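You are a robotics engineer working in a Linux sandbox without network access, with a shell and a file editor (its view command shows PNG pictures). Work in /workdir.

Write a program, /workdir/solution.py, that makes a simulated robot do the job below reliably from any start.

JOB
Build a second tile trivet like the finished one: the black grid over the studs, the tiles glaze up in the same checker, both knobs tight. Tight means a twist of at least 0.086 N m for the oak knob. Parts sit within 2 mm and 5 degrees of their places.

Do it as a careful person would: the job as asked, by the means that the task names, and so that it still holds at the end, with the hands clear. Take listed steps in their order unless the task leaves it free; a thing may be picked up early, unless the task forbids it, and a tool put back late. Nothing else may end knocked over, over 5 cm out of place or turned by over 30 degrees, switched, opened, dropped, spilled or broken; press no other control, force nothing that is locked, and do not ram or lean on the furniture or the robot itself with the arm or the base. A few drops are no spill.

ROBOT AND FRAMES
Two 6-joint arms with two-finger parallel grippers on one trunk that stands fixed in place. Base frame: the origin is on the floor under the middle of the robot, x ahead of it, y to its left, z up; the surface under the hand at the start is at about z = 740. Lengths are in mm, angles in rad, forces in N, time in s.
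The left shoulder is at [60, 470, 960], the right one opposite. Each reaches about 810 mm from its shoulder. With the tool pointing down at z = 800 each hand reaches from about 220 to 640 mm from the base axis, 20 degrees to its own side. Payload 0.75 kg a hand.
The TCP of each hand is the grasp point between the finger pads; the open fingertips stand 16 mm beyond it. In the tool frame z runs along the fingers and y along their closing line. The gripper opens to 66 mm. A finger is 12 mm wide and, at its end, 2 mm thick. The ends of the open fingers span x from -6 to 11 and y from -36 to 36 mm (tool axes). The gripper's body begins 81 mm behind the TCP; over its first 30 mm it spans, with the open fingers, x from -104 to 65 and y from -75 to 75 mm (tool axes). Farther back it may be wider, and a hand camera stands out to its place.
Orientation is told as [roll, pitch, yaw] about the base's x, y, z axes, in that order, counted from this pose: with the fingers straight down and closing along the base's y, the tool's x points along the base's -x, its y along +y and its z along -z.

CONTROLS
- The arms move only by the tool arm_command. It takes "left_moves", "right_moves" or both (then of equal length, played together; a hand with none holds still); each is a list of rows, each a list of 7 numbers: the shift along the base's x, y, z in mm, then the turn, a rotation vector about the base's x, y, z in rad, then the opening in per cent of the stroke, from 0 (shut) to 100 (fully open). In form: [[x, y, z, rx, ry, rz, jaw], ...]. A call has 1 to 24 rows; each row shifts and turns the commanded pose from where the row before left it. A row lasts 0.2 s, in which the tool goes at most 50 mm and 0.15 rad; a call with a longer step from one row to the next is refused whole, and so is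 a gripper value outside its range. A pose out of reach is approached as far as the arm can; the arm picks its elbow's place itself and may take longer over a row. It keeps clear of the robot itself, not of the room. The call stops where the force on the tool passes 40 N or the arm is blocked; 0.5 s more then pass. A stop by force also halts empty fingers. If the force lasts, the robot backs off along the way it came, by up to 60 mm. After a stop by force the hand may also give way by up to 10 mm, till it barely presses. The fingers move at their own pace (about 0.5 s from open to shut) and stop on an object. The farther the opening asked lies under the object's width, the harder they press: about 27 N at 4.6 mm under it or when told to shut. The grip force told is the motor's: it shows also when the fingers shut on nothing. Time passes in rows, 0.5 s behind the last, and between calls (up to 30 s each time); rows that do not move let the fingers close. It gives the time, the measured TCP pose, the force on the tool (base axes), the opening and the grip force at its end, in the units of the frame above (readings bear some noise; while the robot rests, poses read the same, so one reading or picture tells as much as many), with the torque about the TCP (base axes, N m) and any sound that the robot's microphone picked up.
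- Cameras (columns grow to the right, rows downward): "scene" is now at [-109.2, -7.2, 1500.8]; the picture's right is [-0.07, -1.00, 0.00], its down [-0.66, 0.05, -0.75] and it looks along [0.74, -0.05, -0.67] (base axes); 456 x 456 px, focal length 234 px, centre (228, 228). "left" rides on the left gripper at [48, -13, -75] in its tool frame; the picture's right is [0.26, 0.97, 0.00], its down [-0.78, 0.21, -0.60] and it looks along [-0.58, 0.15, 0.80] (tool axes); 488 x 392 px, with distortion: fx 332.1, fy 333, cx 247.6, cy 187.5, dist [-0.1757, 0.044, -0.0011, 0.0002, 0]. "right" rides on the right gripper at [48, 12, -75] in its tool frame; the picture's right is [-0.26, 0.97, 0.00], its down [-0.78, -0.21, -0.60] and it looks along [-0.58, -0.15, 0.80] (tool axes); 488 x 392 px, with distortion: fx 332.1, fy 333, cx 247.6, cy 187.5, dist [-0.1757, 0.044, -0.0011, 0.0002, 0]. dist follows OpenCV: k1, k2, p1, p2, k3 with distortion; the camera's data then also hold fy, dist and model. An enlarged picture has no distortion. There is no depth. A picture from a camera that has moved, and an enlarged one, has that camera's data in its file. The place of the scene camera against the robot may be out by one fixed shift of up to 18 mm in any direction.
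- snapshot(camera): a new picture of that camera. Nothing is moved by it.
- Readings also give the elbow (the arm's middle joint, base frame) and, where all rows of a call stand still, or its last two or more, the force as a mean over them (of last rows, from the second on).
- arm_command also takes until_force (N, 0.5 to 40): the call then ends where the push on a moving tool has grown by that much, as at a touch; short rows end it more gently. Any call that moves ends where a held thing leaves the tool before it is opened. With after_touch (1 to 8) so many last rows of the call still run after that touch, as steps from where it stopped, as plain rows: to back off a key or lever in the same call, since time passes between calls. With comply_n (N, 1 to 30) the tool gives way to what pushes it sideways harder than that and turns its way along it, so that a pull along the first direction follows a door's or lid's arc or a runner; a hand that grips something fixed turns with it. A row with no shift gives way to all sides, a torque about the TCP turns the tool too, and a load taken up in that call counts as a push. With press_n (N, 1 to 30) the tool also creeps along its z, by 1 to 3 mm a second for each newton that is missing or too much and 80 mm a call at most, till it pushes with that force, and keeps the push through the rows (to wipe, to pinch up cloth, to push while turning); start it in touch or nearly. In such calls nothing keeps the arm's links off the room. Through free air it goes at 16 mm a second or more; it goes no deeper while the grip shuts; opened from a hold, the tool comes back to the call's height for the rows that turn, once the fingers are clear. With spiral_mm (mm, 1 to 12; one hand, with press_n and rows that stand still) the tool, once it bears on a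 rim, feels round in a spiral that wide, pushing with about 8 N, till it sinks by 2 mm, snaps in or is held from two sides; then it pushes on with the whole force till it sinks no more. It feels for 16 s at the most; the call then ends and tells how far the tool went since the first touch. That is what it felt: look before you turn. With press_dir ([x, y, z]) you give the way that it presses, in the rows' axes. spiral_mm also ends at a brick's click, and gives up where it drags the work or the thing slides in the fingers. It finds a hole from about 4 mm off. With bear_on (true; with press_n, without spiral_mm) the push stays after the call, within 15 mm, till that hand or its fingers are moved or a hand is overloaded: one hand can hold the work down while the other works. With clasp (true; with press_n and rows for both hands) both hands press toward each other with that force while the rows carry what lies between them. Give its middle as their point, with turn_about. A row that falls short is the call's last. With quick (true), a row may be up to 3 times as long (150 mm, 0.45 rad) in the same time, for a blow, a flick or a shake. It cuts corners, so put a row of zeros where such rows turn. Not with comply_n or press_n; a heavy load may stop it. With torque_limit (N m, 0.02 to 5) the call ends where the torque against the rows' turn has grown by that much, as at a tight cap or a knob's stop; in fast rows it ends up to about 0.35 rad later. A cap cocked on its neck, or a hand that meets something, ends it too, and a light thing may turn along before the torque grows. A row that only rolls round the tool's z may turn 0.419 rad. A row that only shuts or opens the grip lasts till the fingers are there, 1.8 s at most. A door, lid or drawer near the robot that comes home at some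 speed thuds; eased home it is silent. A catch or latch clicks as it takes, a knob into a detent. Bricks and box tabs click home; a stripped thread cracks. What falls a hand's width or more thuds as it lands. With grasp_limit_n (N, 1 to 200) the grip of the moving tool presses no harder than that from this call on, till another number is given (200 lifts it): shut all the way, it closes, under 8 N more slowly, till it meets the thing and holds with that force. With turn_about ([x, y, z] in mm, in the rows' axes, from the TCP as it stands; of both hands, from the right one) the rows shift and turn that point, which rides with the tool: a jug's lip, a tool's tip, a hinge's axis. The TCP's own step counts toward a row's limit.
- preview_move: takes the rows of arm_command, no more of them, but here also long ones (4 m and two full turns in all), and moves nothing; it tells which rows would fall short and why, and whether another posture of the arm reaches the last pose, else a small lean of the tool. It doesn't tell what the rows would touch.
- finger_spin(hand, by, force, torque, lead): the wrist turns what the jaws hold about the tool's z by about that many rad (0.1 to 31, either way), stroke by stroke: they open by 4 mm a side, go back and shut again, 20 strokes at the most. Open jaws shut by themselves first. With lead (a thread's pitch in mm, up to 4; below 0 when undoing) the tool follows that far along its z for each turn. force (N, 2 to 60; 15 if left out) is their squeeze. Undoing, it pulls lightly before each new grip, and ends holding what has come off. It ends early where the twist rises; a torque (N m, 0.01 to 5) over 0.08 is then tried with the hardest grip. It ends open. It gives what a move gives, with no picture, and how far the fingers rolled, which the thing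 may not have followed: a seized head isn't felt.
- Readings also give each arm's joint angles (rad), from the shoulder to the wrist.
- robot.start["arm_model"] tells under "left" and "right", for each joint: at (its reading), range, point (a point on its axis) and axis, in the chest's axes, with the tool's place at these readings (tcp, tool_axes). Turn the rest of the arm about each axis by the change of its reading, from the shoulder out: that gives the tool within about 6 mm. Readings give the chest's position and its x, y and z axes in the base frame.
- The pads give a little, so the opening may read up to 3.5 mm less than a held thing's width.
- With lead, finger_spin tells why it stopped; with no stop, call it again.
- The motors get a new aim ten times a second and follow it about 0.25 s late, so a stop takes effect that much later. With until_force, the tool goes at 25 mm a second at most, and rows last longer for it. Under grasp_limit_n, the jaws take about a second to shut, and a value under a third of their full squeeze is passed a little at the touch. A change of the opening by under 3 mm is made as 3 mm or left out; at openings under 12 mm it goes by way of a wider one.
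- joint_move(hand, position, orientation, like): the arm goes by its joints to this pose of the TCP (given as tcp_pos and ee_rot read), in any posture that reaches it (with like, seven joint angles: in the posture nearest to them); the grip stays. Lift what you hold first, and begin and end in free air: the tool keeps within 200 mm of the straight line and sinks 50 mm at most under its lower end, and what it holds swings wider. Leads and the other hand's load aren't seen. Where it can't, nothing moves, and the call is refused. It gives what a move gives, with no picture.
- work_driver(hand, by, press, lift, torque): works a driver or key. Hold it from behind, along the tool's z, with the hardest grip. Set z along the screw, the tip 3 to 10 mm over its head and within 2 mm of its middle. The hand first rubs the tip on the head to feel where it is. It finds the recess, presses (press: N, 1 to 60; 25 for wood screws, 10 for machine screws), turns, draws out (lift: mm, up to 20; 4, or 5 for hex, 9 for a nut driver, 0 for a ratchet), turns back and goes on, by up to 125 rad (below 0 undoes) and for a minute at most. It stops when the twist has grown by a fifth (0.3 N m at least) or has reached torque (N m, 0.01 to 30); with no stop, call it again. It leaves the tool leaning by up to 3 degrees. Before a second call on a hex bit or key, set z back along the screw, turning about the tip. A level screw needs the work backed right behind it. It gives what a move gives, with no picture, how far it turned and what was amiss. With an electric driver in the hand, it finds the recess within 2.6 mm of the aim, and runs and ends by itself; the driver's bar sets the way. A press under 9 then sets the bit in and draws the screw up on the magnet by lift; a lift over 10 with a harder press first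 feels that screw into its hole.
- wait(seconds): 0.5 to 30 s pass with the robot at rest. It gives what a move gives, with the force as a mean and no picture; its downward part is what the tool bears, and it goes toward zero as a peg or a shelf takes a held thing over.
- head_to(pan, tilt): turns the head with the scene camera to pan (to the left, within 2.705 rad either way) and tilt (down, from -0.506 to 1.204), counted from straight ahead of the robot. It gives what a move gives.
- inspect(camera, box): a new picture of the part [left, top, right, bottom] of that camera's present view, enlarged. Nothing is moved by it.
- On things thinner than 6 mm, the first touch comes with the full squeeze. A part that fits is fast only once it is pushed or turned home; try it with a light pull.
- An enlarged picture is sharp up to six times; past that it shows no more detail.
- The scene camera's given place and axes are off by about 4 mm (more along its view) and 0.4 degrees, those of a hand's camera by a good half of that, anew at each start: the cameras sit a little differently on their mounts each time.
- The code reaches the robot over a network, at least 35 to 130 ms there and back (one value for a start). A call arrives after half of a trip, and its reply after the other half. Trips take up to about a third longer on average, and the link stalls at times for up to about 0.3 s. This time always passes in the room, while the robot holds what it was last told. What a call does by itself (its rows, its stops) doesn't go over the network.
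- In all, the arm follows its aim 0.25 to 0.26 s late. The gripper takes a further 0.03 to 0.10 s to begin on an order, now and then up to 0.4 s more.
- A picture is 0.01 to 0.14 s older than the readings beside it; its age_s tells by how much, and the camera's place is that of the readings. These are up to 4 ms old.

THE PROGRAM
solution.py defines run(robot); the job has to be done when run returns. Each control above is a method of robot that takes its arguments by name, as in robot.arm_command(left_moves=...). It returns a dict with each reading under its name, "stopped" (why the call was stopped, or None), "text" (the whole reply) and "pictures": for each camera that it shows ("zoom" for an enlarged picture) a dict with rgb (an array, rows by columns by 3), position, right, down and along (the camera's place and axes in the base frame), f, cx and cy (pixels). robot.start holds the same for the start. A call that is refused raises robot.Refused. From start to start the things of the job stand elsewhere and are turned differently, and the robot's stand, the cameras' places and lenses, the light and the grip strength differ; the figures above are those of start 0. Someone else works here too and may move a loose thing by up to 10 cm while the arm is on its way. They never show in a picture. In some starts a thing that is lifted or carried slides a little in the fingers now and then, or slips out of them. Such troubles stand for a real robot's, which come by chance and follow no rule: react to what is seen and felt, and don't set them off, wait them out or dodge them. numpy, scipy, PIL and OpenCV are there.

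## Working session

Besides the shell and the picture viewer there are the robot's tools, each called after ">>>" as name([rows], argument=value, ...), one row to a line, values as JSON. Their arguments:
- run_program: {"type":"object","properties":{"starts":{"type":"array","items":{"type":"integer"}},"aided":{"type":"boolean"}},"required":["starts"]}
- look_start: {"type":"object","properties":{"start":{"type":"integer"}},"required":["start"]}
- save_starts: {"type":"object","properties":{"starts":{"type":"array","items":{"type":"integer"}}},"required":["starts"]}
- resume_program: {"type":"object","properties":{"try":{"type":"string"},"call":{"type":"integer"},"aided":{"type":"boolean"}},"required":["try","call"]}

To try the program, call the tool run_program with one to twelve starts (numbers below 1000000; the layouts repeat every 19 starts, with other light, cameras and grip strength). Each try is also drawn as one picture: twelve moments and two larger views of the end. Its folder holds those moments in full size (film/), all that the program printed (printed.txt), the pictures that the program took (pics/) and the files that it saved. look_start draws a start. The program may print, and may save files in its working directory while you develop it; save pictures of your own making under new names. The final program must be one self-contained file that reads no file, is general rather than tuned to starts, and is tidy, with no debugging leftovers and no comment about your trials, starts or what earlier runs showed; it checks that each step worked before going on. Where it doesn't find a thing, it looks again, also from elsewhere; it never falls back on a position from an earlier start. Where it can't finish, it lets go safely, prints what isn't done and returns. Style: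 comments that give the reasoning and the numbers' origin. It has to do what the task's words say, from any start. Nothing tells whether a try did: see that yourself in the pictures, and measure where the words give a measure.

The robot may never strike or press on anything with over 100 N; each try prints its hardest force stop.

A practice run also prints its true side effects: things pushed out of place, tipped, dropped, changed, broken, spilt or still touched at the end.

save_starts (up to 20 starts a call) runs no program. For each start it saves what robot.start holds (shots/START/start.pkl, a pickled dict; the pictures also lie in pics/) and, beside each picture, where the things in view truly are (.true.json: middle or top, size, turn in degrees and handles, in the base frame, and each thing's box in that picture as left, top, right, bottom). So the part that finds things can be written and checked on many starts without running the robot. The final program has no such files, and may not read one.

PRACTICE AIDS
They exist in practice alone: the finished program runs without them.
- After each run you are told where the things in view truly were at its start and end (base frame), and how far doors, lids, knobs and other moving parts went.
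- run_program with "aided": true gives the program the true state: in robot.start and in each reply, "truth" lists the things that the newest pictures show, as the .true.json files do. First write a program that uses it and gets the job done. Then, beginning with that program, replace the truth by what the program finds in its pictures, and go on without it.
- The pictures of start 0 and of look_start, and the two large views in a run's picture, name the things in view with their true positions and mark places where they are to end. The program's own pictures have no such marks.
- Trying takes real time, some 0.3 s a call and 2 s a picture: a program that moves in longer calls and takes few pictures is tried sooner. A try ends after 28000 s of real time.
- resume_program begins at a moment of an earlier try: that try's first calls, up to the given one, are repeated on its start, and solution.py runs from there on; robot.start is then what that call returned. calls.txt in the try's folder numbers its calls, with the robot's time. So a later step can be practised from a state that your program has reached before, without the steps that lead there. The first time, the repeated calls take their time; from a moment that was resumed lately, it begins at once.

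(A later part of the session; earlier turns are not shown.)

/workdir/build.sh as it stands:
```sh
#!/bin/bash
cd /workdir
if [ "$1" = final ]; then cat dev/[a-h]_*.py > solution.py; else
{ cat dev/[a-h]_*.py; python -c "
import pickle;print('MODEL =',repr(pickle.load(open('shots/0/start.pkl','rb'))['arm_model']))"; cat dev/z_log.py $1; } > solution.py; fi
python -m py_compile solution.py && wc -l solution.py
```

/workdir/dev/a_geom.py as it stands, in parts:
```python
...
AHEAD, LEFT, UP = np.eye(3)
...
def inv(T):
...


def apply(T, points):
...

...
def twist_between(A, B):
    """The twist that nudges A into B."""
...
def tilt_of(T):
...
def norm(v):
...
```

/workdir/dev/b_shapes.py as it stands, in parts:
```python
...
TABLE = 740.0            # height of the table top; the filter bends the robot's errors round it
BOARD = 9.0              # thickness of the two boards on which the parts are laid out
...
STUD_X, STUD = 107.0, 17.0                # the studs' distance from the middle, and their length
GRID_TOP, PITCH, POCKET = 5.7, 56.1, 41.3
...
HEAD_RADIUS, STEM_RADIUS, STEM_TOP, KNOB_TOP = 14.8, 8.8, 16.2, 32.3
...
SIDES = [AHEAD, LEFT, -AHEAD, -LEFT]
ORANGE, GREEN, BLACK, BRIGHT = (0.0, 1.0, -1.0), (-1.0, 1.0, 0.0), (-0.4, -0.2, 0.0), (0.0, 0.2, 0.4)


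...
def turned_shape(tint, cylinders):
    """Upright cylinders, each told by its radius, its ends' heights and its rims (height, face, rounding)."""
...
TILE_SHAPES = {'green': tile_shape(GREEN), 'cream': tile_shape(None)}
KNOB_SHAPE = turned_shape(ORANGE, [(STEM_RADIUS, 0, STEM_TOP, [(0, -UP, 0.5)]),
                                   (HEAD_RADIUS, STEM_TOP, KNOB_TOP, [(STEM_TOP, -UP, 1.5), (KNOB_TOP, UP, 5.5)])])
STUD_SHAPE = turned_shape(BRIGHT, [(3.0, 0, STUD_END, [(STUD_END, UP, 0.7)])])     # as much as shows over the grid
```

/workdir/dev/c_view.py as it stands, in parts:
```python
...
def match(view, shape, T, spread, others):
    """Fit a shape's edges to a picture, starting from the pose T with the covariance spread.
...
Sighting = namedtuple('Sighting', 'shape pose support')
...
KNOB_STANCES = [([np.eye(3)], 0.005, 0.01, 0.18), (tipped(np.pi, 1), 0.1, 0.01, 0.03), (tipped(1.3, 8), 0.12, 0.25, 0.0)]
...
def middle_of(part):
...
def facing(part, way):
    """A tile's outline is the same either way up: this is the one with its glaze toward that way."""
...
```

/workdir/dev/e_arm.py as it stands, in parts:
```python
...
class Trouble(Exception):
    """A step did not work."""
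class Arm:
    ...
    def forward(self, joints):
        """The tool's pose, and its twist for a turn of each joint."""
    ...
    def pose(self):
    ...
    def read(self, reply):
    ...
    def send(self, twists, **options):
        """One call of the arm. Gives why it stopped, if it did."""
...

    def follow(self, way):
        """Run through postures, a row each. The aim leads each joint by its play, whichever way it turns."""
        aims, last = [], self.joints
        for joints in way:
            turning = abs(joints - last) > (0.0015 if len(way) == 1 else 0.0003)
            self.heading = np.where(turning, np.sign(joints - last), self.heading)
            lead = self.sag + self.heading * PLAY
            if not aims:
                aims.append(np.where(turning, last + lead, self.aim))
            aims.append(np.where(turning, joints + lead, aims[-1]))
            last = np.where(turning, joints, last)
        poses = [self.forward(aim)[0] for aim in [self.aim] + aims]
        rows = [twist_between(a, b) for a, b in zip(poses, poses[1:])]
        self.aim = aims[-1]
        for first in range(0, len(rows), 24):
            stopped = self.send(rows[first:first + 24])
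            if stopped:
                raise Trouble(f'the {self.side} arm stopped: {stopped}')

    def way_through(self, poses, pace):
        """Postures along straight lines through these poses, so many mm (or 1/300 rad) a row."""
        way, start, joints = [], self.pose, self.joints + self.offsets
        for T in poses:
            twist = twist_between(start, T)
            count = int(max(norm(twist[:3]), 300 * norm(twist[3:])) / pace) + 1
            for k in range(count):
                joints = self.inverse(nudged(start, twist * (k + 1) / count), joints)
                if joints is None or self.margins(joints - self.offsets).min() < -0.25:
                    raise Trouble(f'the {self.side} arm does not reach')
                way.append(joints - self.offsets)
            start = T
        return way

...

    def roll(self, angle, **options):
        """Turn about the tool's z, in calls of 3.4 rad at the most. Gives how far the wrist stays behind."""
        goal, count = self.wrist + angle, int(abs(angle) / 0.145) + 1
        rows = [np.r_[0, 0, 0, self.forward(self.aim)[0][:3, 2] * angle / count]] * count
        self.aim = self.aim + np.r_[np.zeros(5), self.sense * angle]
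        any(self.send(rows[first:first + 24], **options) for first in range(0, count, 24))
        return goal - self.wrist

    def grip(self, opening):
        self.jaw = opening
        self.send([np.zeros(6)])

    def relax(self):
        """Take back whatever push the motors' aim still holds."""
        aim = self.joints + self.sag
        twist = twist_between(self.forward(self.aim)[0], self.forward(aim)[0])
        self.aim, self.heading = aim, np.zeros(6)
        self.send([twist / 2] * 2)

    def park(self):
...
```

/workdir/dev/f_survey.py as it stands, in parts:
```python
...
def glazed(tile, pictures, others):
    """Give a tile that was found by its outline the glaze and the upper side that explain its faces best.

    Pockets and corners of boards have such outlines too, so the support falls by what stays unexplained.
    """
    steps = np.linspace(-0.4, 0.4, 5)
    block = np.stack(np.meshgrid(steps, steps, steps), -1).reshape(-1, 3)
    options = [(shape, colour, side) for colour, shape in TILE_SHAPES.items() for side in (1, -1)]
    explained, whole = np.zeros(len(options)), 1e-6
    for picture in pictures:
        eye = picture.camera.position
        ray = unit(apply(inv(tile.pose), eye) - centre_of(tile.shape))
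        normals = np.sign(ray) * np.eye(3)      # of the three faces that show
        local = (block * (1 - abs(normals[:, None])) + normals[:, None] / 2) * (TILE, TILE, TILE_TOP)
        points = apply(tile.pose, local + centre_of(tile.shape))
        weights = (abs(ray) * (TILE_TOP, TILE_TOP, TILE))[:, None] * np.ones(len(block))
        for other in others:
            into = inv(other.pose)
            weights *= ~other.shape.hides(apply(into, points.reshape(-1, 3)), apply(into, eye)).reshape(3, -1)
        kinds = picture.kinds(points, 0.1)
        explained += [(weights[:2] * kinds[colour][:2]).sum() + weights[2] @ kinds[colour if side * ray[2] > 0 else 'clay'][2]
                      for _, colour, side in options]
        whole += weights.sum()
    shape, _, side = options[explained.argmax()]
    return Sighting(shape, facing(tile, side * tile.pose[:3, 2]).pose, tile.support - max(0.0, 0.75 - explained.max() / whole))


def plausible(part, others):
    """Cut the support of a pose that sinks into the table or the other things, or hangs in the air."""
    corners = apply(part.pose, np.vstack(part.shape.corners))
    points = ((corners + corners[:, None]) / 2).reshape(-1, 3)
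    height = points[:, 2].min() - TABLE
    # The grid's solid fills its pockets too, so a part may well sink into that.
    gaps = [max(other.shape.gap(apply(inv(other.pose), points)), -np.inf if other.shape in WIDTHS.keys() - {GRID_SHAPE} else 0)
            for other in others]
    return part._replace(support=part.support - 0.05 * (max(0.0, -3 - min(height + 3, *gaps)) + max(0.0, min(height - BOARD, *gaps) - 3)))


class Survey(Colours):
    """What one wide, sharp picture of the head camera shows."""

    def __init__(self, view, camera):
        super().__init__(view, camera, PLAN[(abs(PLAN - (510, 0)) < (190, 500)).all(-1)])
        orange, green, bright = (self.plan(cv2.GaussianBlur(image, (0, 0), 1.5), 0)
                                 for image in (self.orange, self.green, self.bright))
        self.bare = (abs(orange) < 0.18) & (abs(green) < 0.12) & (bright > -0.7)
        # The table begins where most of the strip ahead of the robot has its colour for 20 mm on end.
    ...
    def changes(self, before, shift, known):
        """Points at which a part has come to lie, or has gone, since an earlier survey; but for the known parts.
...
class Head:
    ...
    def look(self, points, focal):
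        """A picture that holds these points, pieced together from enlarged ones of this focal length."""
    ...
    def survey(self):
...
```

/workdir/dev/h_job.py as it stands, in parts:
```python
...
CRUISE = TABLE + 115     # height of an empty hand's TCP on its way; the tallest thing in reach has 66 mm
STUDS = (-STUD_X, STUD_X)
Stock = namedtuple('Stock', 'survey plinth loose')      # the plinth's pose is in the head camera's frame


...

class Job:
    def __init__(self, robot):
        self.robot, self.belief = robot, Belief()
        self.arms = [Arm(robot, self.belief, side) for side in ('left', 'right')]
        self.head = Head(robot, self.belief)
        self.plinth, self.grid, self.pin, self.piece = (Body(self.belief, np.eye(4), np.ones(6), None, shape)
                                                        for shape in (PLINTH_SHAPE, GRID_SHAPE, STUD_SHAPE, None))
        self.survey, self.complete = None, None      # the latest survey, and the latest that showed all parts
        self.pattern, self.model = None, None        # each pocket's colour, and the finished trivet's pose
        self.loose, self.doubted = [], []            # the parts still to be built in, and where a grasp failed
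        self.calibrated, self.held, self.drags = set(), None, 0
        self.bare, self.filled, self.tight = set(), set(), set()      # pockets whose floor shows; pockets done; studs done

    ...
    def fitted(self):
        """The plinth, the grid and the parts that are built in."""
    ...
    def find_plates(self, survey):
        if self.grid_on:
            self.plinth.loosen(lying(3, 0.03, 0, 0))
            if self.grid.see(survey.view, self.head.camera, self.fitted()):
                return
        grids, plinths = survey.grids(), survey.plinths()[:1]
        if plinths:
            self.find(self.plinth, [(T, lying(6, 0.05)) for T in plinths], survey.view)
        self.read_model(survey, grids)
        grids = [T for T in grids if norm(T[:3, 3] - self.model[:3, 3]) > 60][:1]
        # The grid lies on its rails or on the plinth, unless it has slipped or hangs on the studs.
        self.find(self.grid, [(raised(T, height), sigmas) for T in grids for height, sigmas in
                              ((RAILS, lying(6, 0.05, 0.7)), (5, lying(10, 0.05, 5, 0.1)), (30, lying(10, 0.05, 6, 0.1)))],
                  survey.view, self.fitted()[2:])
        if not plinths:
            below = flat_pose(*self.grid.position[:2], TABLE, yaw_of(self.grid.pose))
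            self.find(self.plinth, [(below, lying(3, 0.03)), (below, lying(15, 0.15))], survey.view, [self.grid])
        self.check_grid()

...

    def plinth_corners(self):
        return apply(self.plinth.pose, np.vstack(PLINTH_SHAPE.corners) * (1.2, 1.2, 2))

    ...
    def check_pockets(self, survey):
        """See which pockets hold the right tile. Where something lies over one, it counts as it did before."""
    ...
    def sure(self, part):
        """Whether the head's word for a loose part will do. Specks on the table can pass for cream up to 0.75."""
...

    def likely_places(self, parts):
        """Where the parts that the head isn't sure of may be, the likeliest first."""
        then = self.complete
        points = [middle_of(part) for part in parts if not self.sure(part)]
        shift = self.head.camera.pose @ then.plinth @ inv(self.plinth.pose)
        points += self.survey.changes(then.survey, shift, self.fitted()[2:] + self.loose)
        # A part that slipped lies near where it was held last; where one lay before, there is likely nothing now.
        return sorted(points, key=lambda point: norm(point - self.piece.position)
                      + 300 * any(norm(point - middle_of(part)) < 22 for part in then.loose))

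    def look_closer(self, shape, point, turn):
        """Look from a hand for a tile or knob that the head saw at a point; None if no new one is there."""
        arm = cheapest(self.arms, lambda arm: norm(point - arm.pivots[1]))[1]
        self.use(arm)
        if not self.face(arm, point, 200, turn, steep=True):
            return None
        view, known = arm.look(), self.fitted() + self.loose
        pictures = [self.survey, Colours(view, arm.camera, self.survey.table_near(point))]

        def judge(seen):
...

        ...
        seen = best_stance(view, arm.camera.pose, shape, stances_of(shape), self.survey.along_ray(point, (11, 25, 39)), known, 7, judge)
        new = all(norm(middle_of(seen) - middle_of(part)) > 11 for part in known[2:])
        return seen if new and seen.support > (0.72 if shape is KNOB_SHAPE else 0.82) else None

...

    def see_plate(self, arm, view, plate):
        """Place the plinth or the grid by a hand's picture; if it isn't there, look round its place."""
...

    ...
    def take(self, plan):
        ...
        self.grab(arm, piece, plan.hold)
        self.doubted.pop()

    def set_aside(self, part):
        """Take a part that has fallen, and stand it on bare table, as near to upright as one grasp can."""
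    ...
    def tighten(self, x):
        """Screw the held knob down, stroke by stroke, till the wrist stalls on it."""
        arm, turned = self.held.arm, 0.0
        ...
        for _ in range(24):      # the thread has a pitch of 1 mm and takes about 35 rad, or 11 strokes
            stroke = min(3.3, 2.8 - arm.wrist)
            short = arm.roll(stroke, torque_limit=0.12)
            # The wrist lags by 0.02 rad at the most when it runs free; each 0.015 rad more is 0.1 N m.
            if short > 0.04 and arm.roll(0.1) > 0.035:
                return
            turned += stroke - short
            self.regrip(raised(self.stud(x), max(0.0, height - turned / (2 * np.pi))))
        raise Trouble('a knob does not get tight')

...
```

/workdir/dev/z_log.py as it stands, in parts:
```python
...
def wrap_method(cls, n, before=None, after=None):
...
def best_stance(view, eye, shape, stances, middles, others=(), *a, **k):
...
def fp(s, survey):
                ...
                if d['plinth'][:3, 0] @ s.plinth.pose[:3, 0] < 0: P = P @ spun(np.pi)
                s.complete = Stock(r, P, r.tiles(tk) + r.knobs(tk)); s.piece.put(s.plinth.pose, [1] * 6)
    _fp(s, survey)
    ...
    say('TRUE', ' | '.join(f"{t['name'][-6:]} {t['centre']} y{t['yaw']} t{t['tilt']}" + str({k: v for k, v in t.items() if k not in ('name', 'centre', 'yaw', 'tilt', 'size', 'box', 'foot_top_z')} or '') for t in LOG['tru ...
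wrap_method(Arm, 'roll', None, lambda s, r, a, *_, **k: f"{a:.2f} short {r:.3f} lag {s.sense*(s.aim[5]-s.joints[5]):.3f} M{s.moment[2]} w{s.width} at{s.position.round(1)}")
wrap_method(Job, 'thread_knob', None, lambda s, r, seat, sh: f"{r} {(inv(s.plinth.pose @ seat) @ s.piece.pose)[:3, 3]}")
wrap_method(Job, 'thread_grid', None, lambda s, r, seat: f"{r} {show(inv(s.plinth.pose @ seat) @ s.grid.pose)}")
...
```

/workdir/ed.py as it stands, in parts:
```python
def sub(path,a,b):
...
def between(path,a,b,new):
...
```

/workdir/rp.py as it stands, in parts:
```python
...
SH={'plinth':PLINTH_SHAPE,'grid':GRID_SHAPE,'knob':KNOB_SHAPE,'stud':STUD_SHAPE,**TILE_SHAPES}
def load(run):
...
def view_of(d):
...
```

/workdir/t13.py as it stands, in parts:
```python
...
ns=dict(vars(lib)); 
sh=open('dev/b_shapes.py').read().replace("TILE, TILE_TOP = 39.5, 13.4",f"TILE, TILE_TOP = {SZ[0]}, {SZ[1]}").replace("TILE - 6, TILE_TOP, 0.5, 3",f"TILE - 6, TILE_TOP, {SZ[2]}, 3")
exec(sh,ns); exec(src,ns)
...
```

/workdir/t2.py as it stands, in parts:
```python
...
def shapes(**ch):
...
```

View /workdir/v/a.png

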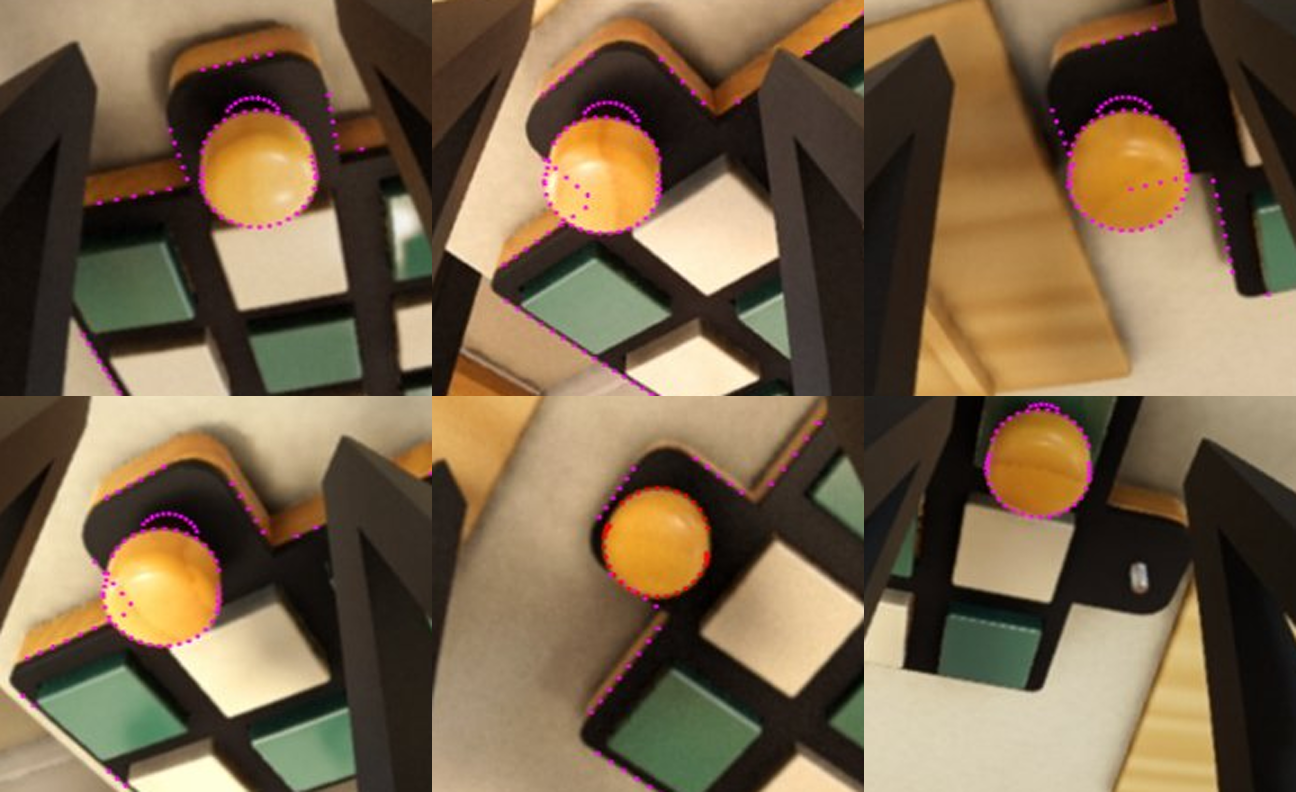

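```bash
cd /workdir && cat rp.py | head -30; cat > t12.py <<'E'
from rp import *
import multiprocessing as mp
D=[d for r in ('033_start1','033_start2','033_start3') for d in pickle.load(open(f'runs/{r}/dump.pkl','rb')) if d['shape']=='knob']
def one(d):
    v=view_of(d); out=[]
    for tint in (ORANGE,(0.25,1,-1),(0.5,1,-1)):
        KNOB_SHAPE.tint=tint; known=[Sighting(SH[a],T,1) for a,T in d['others']]
        if d['kind']=='stance':
            f=best_stance(v,d['eye'],KNOB_SHAPE,KNOB_STANCES,d['middles'],known,4 if len(d['middles'])==1 else 7); T,s=f.pose,f.support
        else:
            T,_,s=match(v,KNOB_SHAPE,d['T'],d['spread'],[(k.shape,inv(d['eye'])@k.pose) for k in known]); T=d['eye']@T
        out.append(f"{s:.2f} {T[:3,3].round()}")
    return f"{d['n']} {d['kind']} "+' | '.join(out)
if __name__=='__main__':
    print('\n'.join(r for r in mp.Pool(2).map(one,D) if 'held' not in r or float(r.split()[2])<0.8))
E
export OMP_NUM_THREADS=1; time python t12.py
```

```text
from lib import *
import json,os,re
SH={'plinth':PLINTH_SHAPE,'grid':GRID_SHAPE,'knob':KNOB_SHAPE,'stud':STUD_SHAPE,**TILE_SHAPES}
def load(run):
    D=pickle.load(open(run+'/dump.pkl','rb'))
    calls=[int(l.split()[0]) for l in open(run+'/calls.txt') if 'snapshot' in l]
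    pics=sorted((p for p in glob.glob(run+'/pics/*.png') if 'zoom' not in p and not os.path.basename(p).startswith('000')),key=lambda p:int(os.path.basename(p).split('_')[0]))
    M=dict(zip(calls,pics))
    for d in D: d['file']=M.get(d['n'],'pic' in d); d['run']=run
    return D
def view_of(d):
    if 'pic' in d: j=dict(d['pic'],rgb=cv2.imdecode(d['pic']['png'],1))
    else: j=json.load(open(d['file'][:-4]+'.json')); j['rgb']=cv2.imread(d['file'])[...,::-1]
    v=View(j); v.free=np.unpackbits(d['free'])[:v.free.size].reshape(v.free.shape); return v
def others_of(d): return [(SH[n],inv(d['eye'])@T) for n,T in d['others']]
478 stance 0.89 [ 399. -434.  747.] | 0.91 [ 399. -434.  747.] | 0.95 [ 399. -434.  747.]
480 see 0.84 [ 399. -433.  747.] | 0.85 [ 399. -433.  747.] | 0.90 [ 399. -433.  747.]
486 held 0.78 [ 417. -117.  811.] | 0.95 [ 417. -117.  811.] | 0.95 [ 417. -117.  811.]
488 held 0.75 [ 418. -118.  784.] | 1.00 [ 419. -118.  784.] | 1.00 [ 419. -118.  784.]
571 stance 1.00 [ 334. -457.  738.] | 0.97 [ 334. -457.  738.] | 0.97 [ 334. -457.  738.]
573 see 0.74 [ 335. -456.  739.] | 0.74 [ 335. -456.  739.] | 0.76 [ 335. -456.  739.]
590 stance 0.71 [353.  41. 774.] | 0.91 [353.  41. 775.] | 0.89 [353.  41. 775.]
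592 see 0.71 [353.  42. 774.] | 0.90 [353.  42. 775.] | 0.90 [353.  42. 775.]
598 held 0.76 [408.  97. 808.] | 1.00 [408.  97. 808.] | 0.95 [408.  97. 808.]
600 held 0.77 [408.  96. 788.] | 1.00 [408.  96. 788.] | 0.99 [408.  96. 788.]
605 held 0.79 [407.  95. 772.] | 1.00 [407.  95. 772.] | 0.97 [407.  95. 772.]
1489 stance 0.89 [ 316. -508.  747.] | 0.96 [ 316. -508.  747.] | 0.97 [ 316. -508.  747.]
1491 see 0.76 [ 317. -508.  748.] | 0.83 [ 317. -508.  748.] | 0.85 [ 317. -508.  748.]
1499 held 0.77 [ 353. -179.  783.] | 0.95 [ 353. -179.  783.] | 0.95 [ 353. -179.  783.]
1598 stance 0.55 [ 343. -168.  768.] | 0.95 [ 342. -168.  769.] | 0.95 [ 342. -168.  769.]
1600 stance 0.61 [ 256. -120.  761.] | 0.58 [ 266. -120.  785.] | 0.60 [ 266. -119.  785.]
1603 stance 0.26 [ 302. -502.  752.] | 0.26 [ 301. -500.  759.] | 0.27 [ 302. -502.  753.]
1606 stance 0.82 [ 343. -169.  769.] | 1.00 [ 343. -169.  769.] | 1.00 [ 343. -169.  769.]
1609 see 0.68 [ 343. -169.  767.] | 0.90 [ 343. -169.  767.] | 0.90 [ 343. -169.  767.]
1638 stance 0.95 [ 479. -571.  740.] | 0.95 [ 479. -572.  740.] | 0.95 [ 480. -571.  740.]
1640 see 0.87 [ 480. -571.  740.] | 0.87 [ 480. -571.  740.] | 0.87 [ 480. -571.  740.]
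1657 stance 0.66 [298.  -2. 774.] | 0.96 [298.  -2. 774.] | 0.96 [298.  -2. 774.]
1659 see 0.70 [298.  -2. 774.] | 0.90 [298.  -2. 774.] | 0.90 [298.  -2. 774.]
1669 held 0.78 [357.  45. 788.] | 0.93 [357.  45. 788.] | 0.91 [357.  45. 788.]
362 stance 0.78 [ 357. -563.  740.] | 0.82 [ 357. -563.  740.] | 0.87 [ 357. -563.  740.]
364 see 0.86 [ 357. -563.  740.] | 0.91 [ 357. -563.  741.] | 0.92 [ 357. -563.  741.]
374 held 0.71 [ 362. -163.  783.] | 0.93 [ 362. -163.  783.] | 0.96 [ 362. -163.  783.]
384 held 0.78 [ 364. -165.  782.] | 1.00 [ 364. -165.  782.] | 1.00 [ 364. -165.  782.]
391 held 0.78 [ 366. -165.  772.] | 0.95 [ 365. -164.  772.] | 0.95 [ 365. -164.  772.]
479 stance 0.87 [ 457. -570.  740.] | 0.89 [ 457. -570.  741.] | 0.91 [ 457. -570.  741.]
481 see 0.78 [ 457. -571.  741.] | 0.85 [ 457. -571.  741.] | 0.89 [ 457. -571.  741.]
497 stance 0.65 [307.   0. 774.] | 0.94 [308.   0. 773.] | 0.95 [308.   0. 773.]
499 see 0.65 [308.  -0. 773.] | 0.90 [308.  -0. 773.] | 0.90 [308.  -0. 773.]
505 held 0.72 [367.  53. 809.] | 0.95 [367.  53. 809.] | 0.93 [367.  53. 809.]
507 held 0.71 [367.  51. 787.] | 0.95 [367.  51. 787.] | 0.95 [367.  51. 787.]
real	0m9.923s
user	0m12.237s
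sys	0m0.359s
```

```bash
cd /workdir && python - <<'E'
from ed import *
sub('b_shapes.py',"ORANGE, GREEN, BLACK, BRIGHT = (0.0, 1.0, -1.0), (-1.0, 1.0, 0.0), (-0.4, -0.2, 0.0), (0.0, 0.2, 0.4)",
"ORANGE, GREEN, BLACK, BRIGHT = (0.0, 1.0, -1.0), (-1.0, 1.0, 0.0), (-0.4, -0.2, 0.0), (0.0, 0.2, 0.4)\nOAK = (0.35, 1.0, -1.0)      # orange and bright, since a knob is also seen against the black grid")
sub('b_shapes.py',"KNOB_SHAPE = turned_shape(ORANGE, [(STEM_RADIUS, 0, STEM_TOP, [(0, -UP, 0.5)]),\n                                   (HEAD","KNOB_SHAPE = turned_shape(OAK, [(STEM_RADIUS, 0, STEM_TOP, [(0, -UP, 0.5)]),\n                                (HEAD")
between('e_arm.py',"        poses = [self.forward(aim)[0] for aim in [self.aim] + aims]","    def way_through(",'''        stopped = self.steer(aims)
        if stopped:
            raise Trouble(f'the {self.side} arm stopped: {stopped}')

''')
sub('e_arm.py',"    def follow(self, way):",'''    def steer(self, aims, **options):
        """Take the motors' aim through these postures, a row each. Gives why it stopped, if it did."""
        poses = [self.forward(aim)[0] for aim in [self.aim, *aims]]
        rows = [twist_between(a, b) for a, b in zip(poses, poses[1:])]
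        self.aim = aims[-1]
        stops = (self.send(rows[first:first + 24], **options) for first in range(0, len(rows), 24))
        return next(filter(None, stops), None)

    def follow(self, way):''')
sub('e_arm.py','"""Run through postures, a row each. The aim leads','"""Run through postures. The aim leads')
between('e_arm.py',"    def roll(self, angle","    def grip(",'''    def roll(self, angle, **options):
        """Turn the last joint alone, by 0.145 rad a row at the most. Gives why it stopped, if it did."""
        turn = np.r_[np.zeros(5), self.sense * angle]
        return self.steer(np.linspace(self.aim, self.aim + turn, int(abs(angle) / 0.145) + 2)[1:], **options)

    def twist(self):
        """The torque of the last joint (N m), as a mean of a few readings."""
        readings = []
        for _ in range(3):
            self.read(self.robot.wait(seconds=0.5))
            readings.append(-self.moment @ self.reading[:3, 2])
        return np.mean(readings)

''')
sub('e_arm.py','''        aim = self.joints + self.sag
        twist = twist_between(self.forward(self.aim)[0], self.forward(aim)[0])
        self.aim, self.heading = aim, np.zeros(6)
        self.send([twist / 2] * 2)
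''','''        self.heading = np.zeros(6)
        self.steer(np.linspace(self.aim, self.joints + self.sag, 3)[1:])
''')
sub('h_job.py','''            stroke = min(3.3, 2.8 - arm.wrist)
            short = arm.roll(stroke, torque_limit=0.12)
            # The wrist lags by 0.02 rad at the most when it runs free; each 0.015 rad more is 0.1 N m.
            if short > 0.04 and arm.roll(0.1) > 0.035:
                return
            turned += stroke - short
''','''            start = arm.wrist
            if arm.roll(min(3.3, 2.8 - start), torque_limit=0.12) or arm.twist() > 0.12:
                for _ in range(8):      # against a seated knob, each such step adds about 0.15 N m
                    arm.roll(0.04)
                    if arm.twist() > TIGHT:
                        return
            turned += arm.wrist - start
''')
sub('h_job.py',"STUDS = (-STUD_X, STUD_X)\n","STUDS = (-STUD_X, STUD_X)\nTIGHT = 0.22             # N m at the wrist: the job's 0.086, up to 0.06 of friction in the joint, and a margin\n")
sub('h_job.py',"till the wrist stalls on it.","till it resists with the twist asked for.")
# search
sub('h_job.py',"        self.survey, self.complete = None, None      # the latest survey, and the latest that showed all parts\n","        self.survey, self.before = None, None        # the latest survey, and the last before any tile was moved\n")
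sub('h_job.py',"        self.loose, self.doubted = [], []            # the parts still to be built in, and where a grasp failed\n","        self.loose, self.sighted = [], []            # the parts still to be built in, and all hints at such parts\n        self.doubted, self.searched = [], []         # where a grasp failed, and the looks that found nothing\n")
between('h_job.py',"        if self.grid_on:\n            self.check_pockets(survey)","    def plinth_corners(",'''        self.sighted = self.loose + [part for part in self.sighted if not near(middle_of(part), self.loose, 30)]
        if self.grid_on:
            self.check_pockets(survey)
            self.before = self.before or Stock(survey, inv(self.head.camera.pose) @ self.plinth.pose, list(self.loose))

''')
between('h_job.py',"    def likely_places(","    def look_closer(",'''    def likely_places(self, shapes):
        """Where parts of these shapes may be, each with a guess at how unlikely that is."""
        places = [(1 - part.support, middle_of(part)) for part in self.sighted if part.shape in shapes]
        shift = self.head.camera.pose @ self.before.plinth @ inv(self.plinth.pose)
        # A part that slipped lies near where it was held last; where one lay before, there is likely nothing now.
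        return places + [(0.1 + norm(point - self.piece.position) / 1500 + 0.4 * near(point, self.before.loose, 25), point)
                         for point in self.survey.changes(self.before.survey, shift, self.fitted()[2:] + self.loose)]

''')
between('h_job.py',"        new = all(norm(middle_of(seen)","    def see_plate(",'''        if seen.support < 0.65 or near(middle_of(seen), known[2:], 11):
            return None
        self.sighted.append(seen)      # worth another look, if this one doesn't settle it
        return seen if seen.support > 0.82 else None

    def gather(self, shapes, count):
        """Make sure of so many loose parts of these shapes: by the head, else by a hand from above or from aside.

        It stops after five looks in vain; the next call goes on with other places.
        """
        found = [part for part in self.loose if part.shape in shapes and self.sure(part)][:count]
        self.loose = [part for part in self.loose if part.shape not in shapes] + found
        places = self.likely_places(shapes) if len(found) < count else []
        looks = sorted(((odds + 0.25 * turn, point, turn) for odds, point in places for turn in (0, 1)), key=lambda look: look[0])
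        most = len(self.searched) + 5
        for _, point, turn in looks:
            done = near(point, found, 20) or any(norm(point - at) < 10 and turn == by for at, by in self.searched)
            if len(found) < count and len(self.searched) < most and not done:
                seen = self.look_closer(shapes[0], point, turn)
                if seen is None:
                    self.searched.append((point, turn))
                else:
                    found.append(seen)
                    self.loose.append(seen)
        return found

''')
sub('h_job.py',"        self.doubted.pop()\n","        self.doubted.pop()\n        self.sighted, self.searched = [other for other in self.sighted if not near(middle_of(other), [part], 25)], []\n")
sub('h_job.py',"class Job:",'''def near(point, parts, reach):
    return any(norm(point - middle_of(part)) < reach for part in parts)


class Job:''')
between('f_survey.py',"def plausible(","class Survey(",'''def plausible(part, others):
    """Cut the support of a pose that sinks into the table or the other things, or hangs in the air."""
    corners = apply(part.pose, np.vstack(part.shape.corners))
    points = ((corners + corners[:, None]) / 2).reshape(-1, 3)
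    height = points[:, 2].min() - TABLE
    # A part may lie on the grid as well as in its pockets, so the grid counts as a tolerance only.
    gap = min(other.shape.gap(apply(inv(other.pose), points)) for other in others if other.shape.tint != BLACK)
    sunk, hanging = -min(height + 3, gap) - 3, min(height - BOARD, gap - GRID_TOP) - 3
    return part._replace(support=part.support - 0.05 * max(0.0, sunk, hanging))


''')
sub('f_survey.py',"    explained, whole = np.zeros(len(options)), 1e-6\n","    explained, shown, whole = np.zeros(len(options)), 1e-6, 0.0\n")
sub('f_survey.py',"        for other in others:\n            into = inv(other.pose)\n            weights *=","        whole += weights.sum()\n        for other in others:\n            into = inv(other.pose)\n            weights *=")
sub('f_survey.py',"        whole += weights.sum()\n    shape, _, side","        shown += weights.sum()\n    shape, _, side")
sub('f_survey.py',"    return Sighting(shape, facing(tile, side * tile.pose[:3, 2]).pose, tile.support - max(0.0, 0.75 - explained.max() / whole))",
"    doubt = max(0.0, 0.75 - explained.max() / shown) + max(0.0, 0.7 - shown / whole)\n    return Sighting(shape, facing(tile, side * tile.pose[:3, 2]).pose, tile.support - doubt)")
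sub('f_survey.py',"so the support falls by what stays unexplained.","so the support falls by what stays unexplained or hidden.")
sub('z_log.py',"s.complete = Stock(","s.before = Stock(")
sub('z_log.py','f"{a:.2f} short {r:.3f} lag','f"{a:.2f} {bool(r)} lag')
sub('z_log.py',"wrap_method(Job, 'thread_knob', None","wrap_method(Arm, 'twist', None, lambda s, r: f'{r:.3f} last {-s.moment @ s.reading[:3, 2]:.3f} tilt {180-np.degrees(tilt_of(s.pose)):.1f}')\nwrap_method(Job, 'slide_in', None, lambda s, r, seat: f\"{r} {(inv(s.grid.pose @ seat) @ s.piece.pose)[:3, 3]}\")\nwrap_method(Job, 'thread_knob', None")
E
grep -n "near" dev/[a-h]_*.py | grep -v '"""\|#' | cut -c1-120; export OMP_NUM_THREADS=1; time python t11.py 032_start4 "[25,35,45,67,77,268,274]"; show() { :; }; . ./fn.sh; grep -B8 "does not reach" runs/033_start0/log.txt | sed 's/  */ /g' | cut -c1-150
```

```text
dev/b_shapes.py:145:    far, near = -1.35 - 0.353 * back, 8.5 + 0.202 * back
dev/b_shapes.py:148:                     for x, y in ((far, inner), (near, inner), (near, outer), (far, outer))])
dev/c_view.py:153:    support = np.average(np.minimum(2 * worth, 1) * near, weights=weight)
dev/e_arm.py:53:    def inverse(self, T, near):
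dev/e_arm.py:55:        joints = np.array(near, float)
dev/f_survey.py:144:    def table_near(self, point):
dev/g_grasp.py:66:    near = [other for other in obstacles if 12 < norm(other.pose[:3, 3] - part.pose[:3, 3]) < 250]
dev/g_grasp.py:68:    return cheapest(look_alikes(part), lambda T: effort(arm, T @ hold, opening_for(part.shape), near)
dev/h_job.py:15:def near(point, parts, reach):
dev/h_job.py:123:        self.sighted = self.loose + [part for part in self.sighted if not near(middle_of(part), self.lo
dev/h_job.py:163:        return places + [(0.1 + norm(point - self.piece.position) / 1500 + 0.4 * near(point, self.befor
dev/h_job.py:173:        pictures = [self.survey, Colours(view, arm.camera, self.survey.table_near(point))]
dev/h_job.py:181:        if seen.support < 0.65 or near(middle_of(seen), known[2:], 11):
dev/h_job.py:197:            done = near(point, found, 20) or any(norm(point - at) < 10 and turn == by for at, by in sel
dev/h_job.py:324:        self.sighted, self.searched = [other for other in self.sighted if not near(middle_of(other), [p
25 0.98 [410.  -3. 767.] t0 g | 35 0.93 [433. -47. 772.] t0 g | 45 0.76 [445. -47. 774.] t118 g | 67 0.80 [433. -47. 772.] t0 g | 77 0.72 [433. -48. 773.] t0 g | 268 0.77 [498. -46. 758.] t180 c | 274 0.95 [512. -39. 744.] t180 c
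 440 917 see grid 0.90 d1.4/0.1 [408.8 10.5 760.1] yaw90.5 tilt0.3
 440 917 stance green 0.86 off[-1. 2. 10.] [471.6 62.7 769.5] yaw91.7 tilt33.4 
 440 917 gather: c[618 224 754]t0 g[606 372 753]t0 g[613 298 753]t0 c[544 217 753]t0 g[463 284 753]t0 g[471 66 775]t33
 440 917 set_aside Sighting(sha
 440 917 turn cost 0.5 left lean 8>-19 [471.6 62.7 769.5] yaw-88.3 tilt33.4 -> [366.7 312. 742. ] yaw0.0 tilt5.7 2s
 441 929 travel: left miss[-0.5 1.1 -1.2] [ 0.2 0.2 -0.4] F[-10. 11. 1.]
 443 930 see green 0.71 d4.1/20.1 [471.1 61.2 767.1] yaw-90.0 tilt14.1
 443 930 grab left green tilt-11 q[ 0.79 0.82 1.12 -0.01 1.03 -0.74]
 443 930 TROUBLE the left arm does not reach
real	0m17.552s
user	0m32.505s
sys	0m0.326s
```

```bash
cd /workdir && sed -i 's/\bnear(/close_to(/g' dev/h_job.py && grep -n "close_to" dev/h_job.py | cut -c1-140; ./build.sh; python -m pyflakes solution.py 2>/dev/null | head
```

```text
15:def close_to(point, parts, reach):
123:        self.sighted = self.loose + [part for part in self.sighted if not close_to(middle_of(part), self.loose, 30)]
163:        return places + [(0.1 + norm(point - self.piece.position) / 1500 + 0.4 * close_to(point, self.before.loose, 25), point)
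181:        if seen.support < 0.65 or close_to(middle_of(seen), known[2:], 11):
197:            done = close_to(point, found, 20) or any(norm(point - at) < 10 and turn == by for at, by in self.searched)
324:        self.sighted, self.searched = [other for other in self.sighted if not close_to(middle_of(other), [part], 25)], []
2129 solution.py
```

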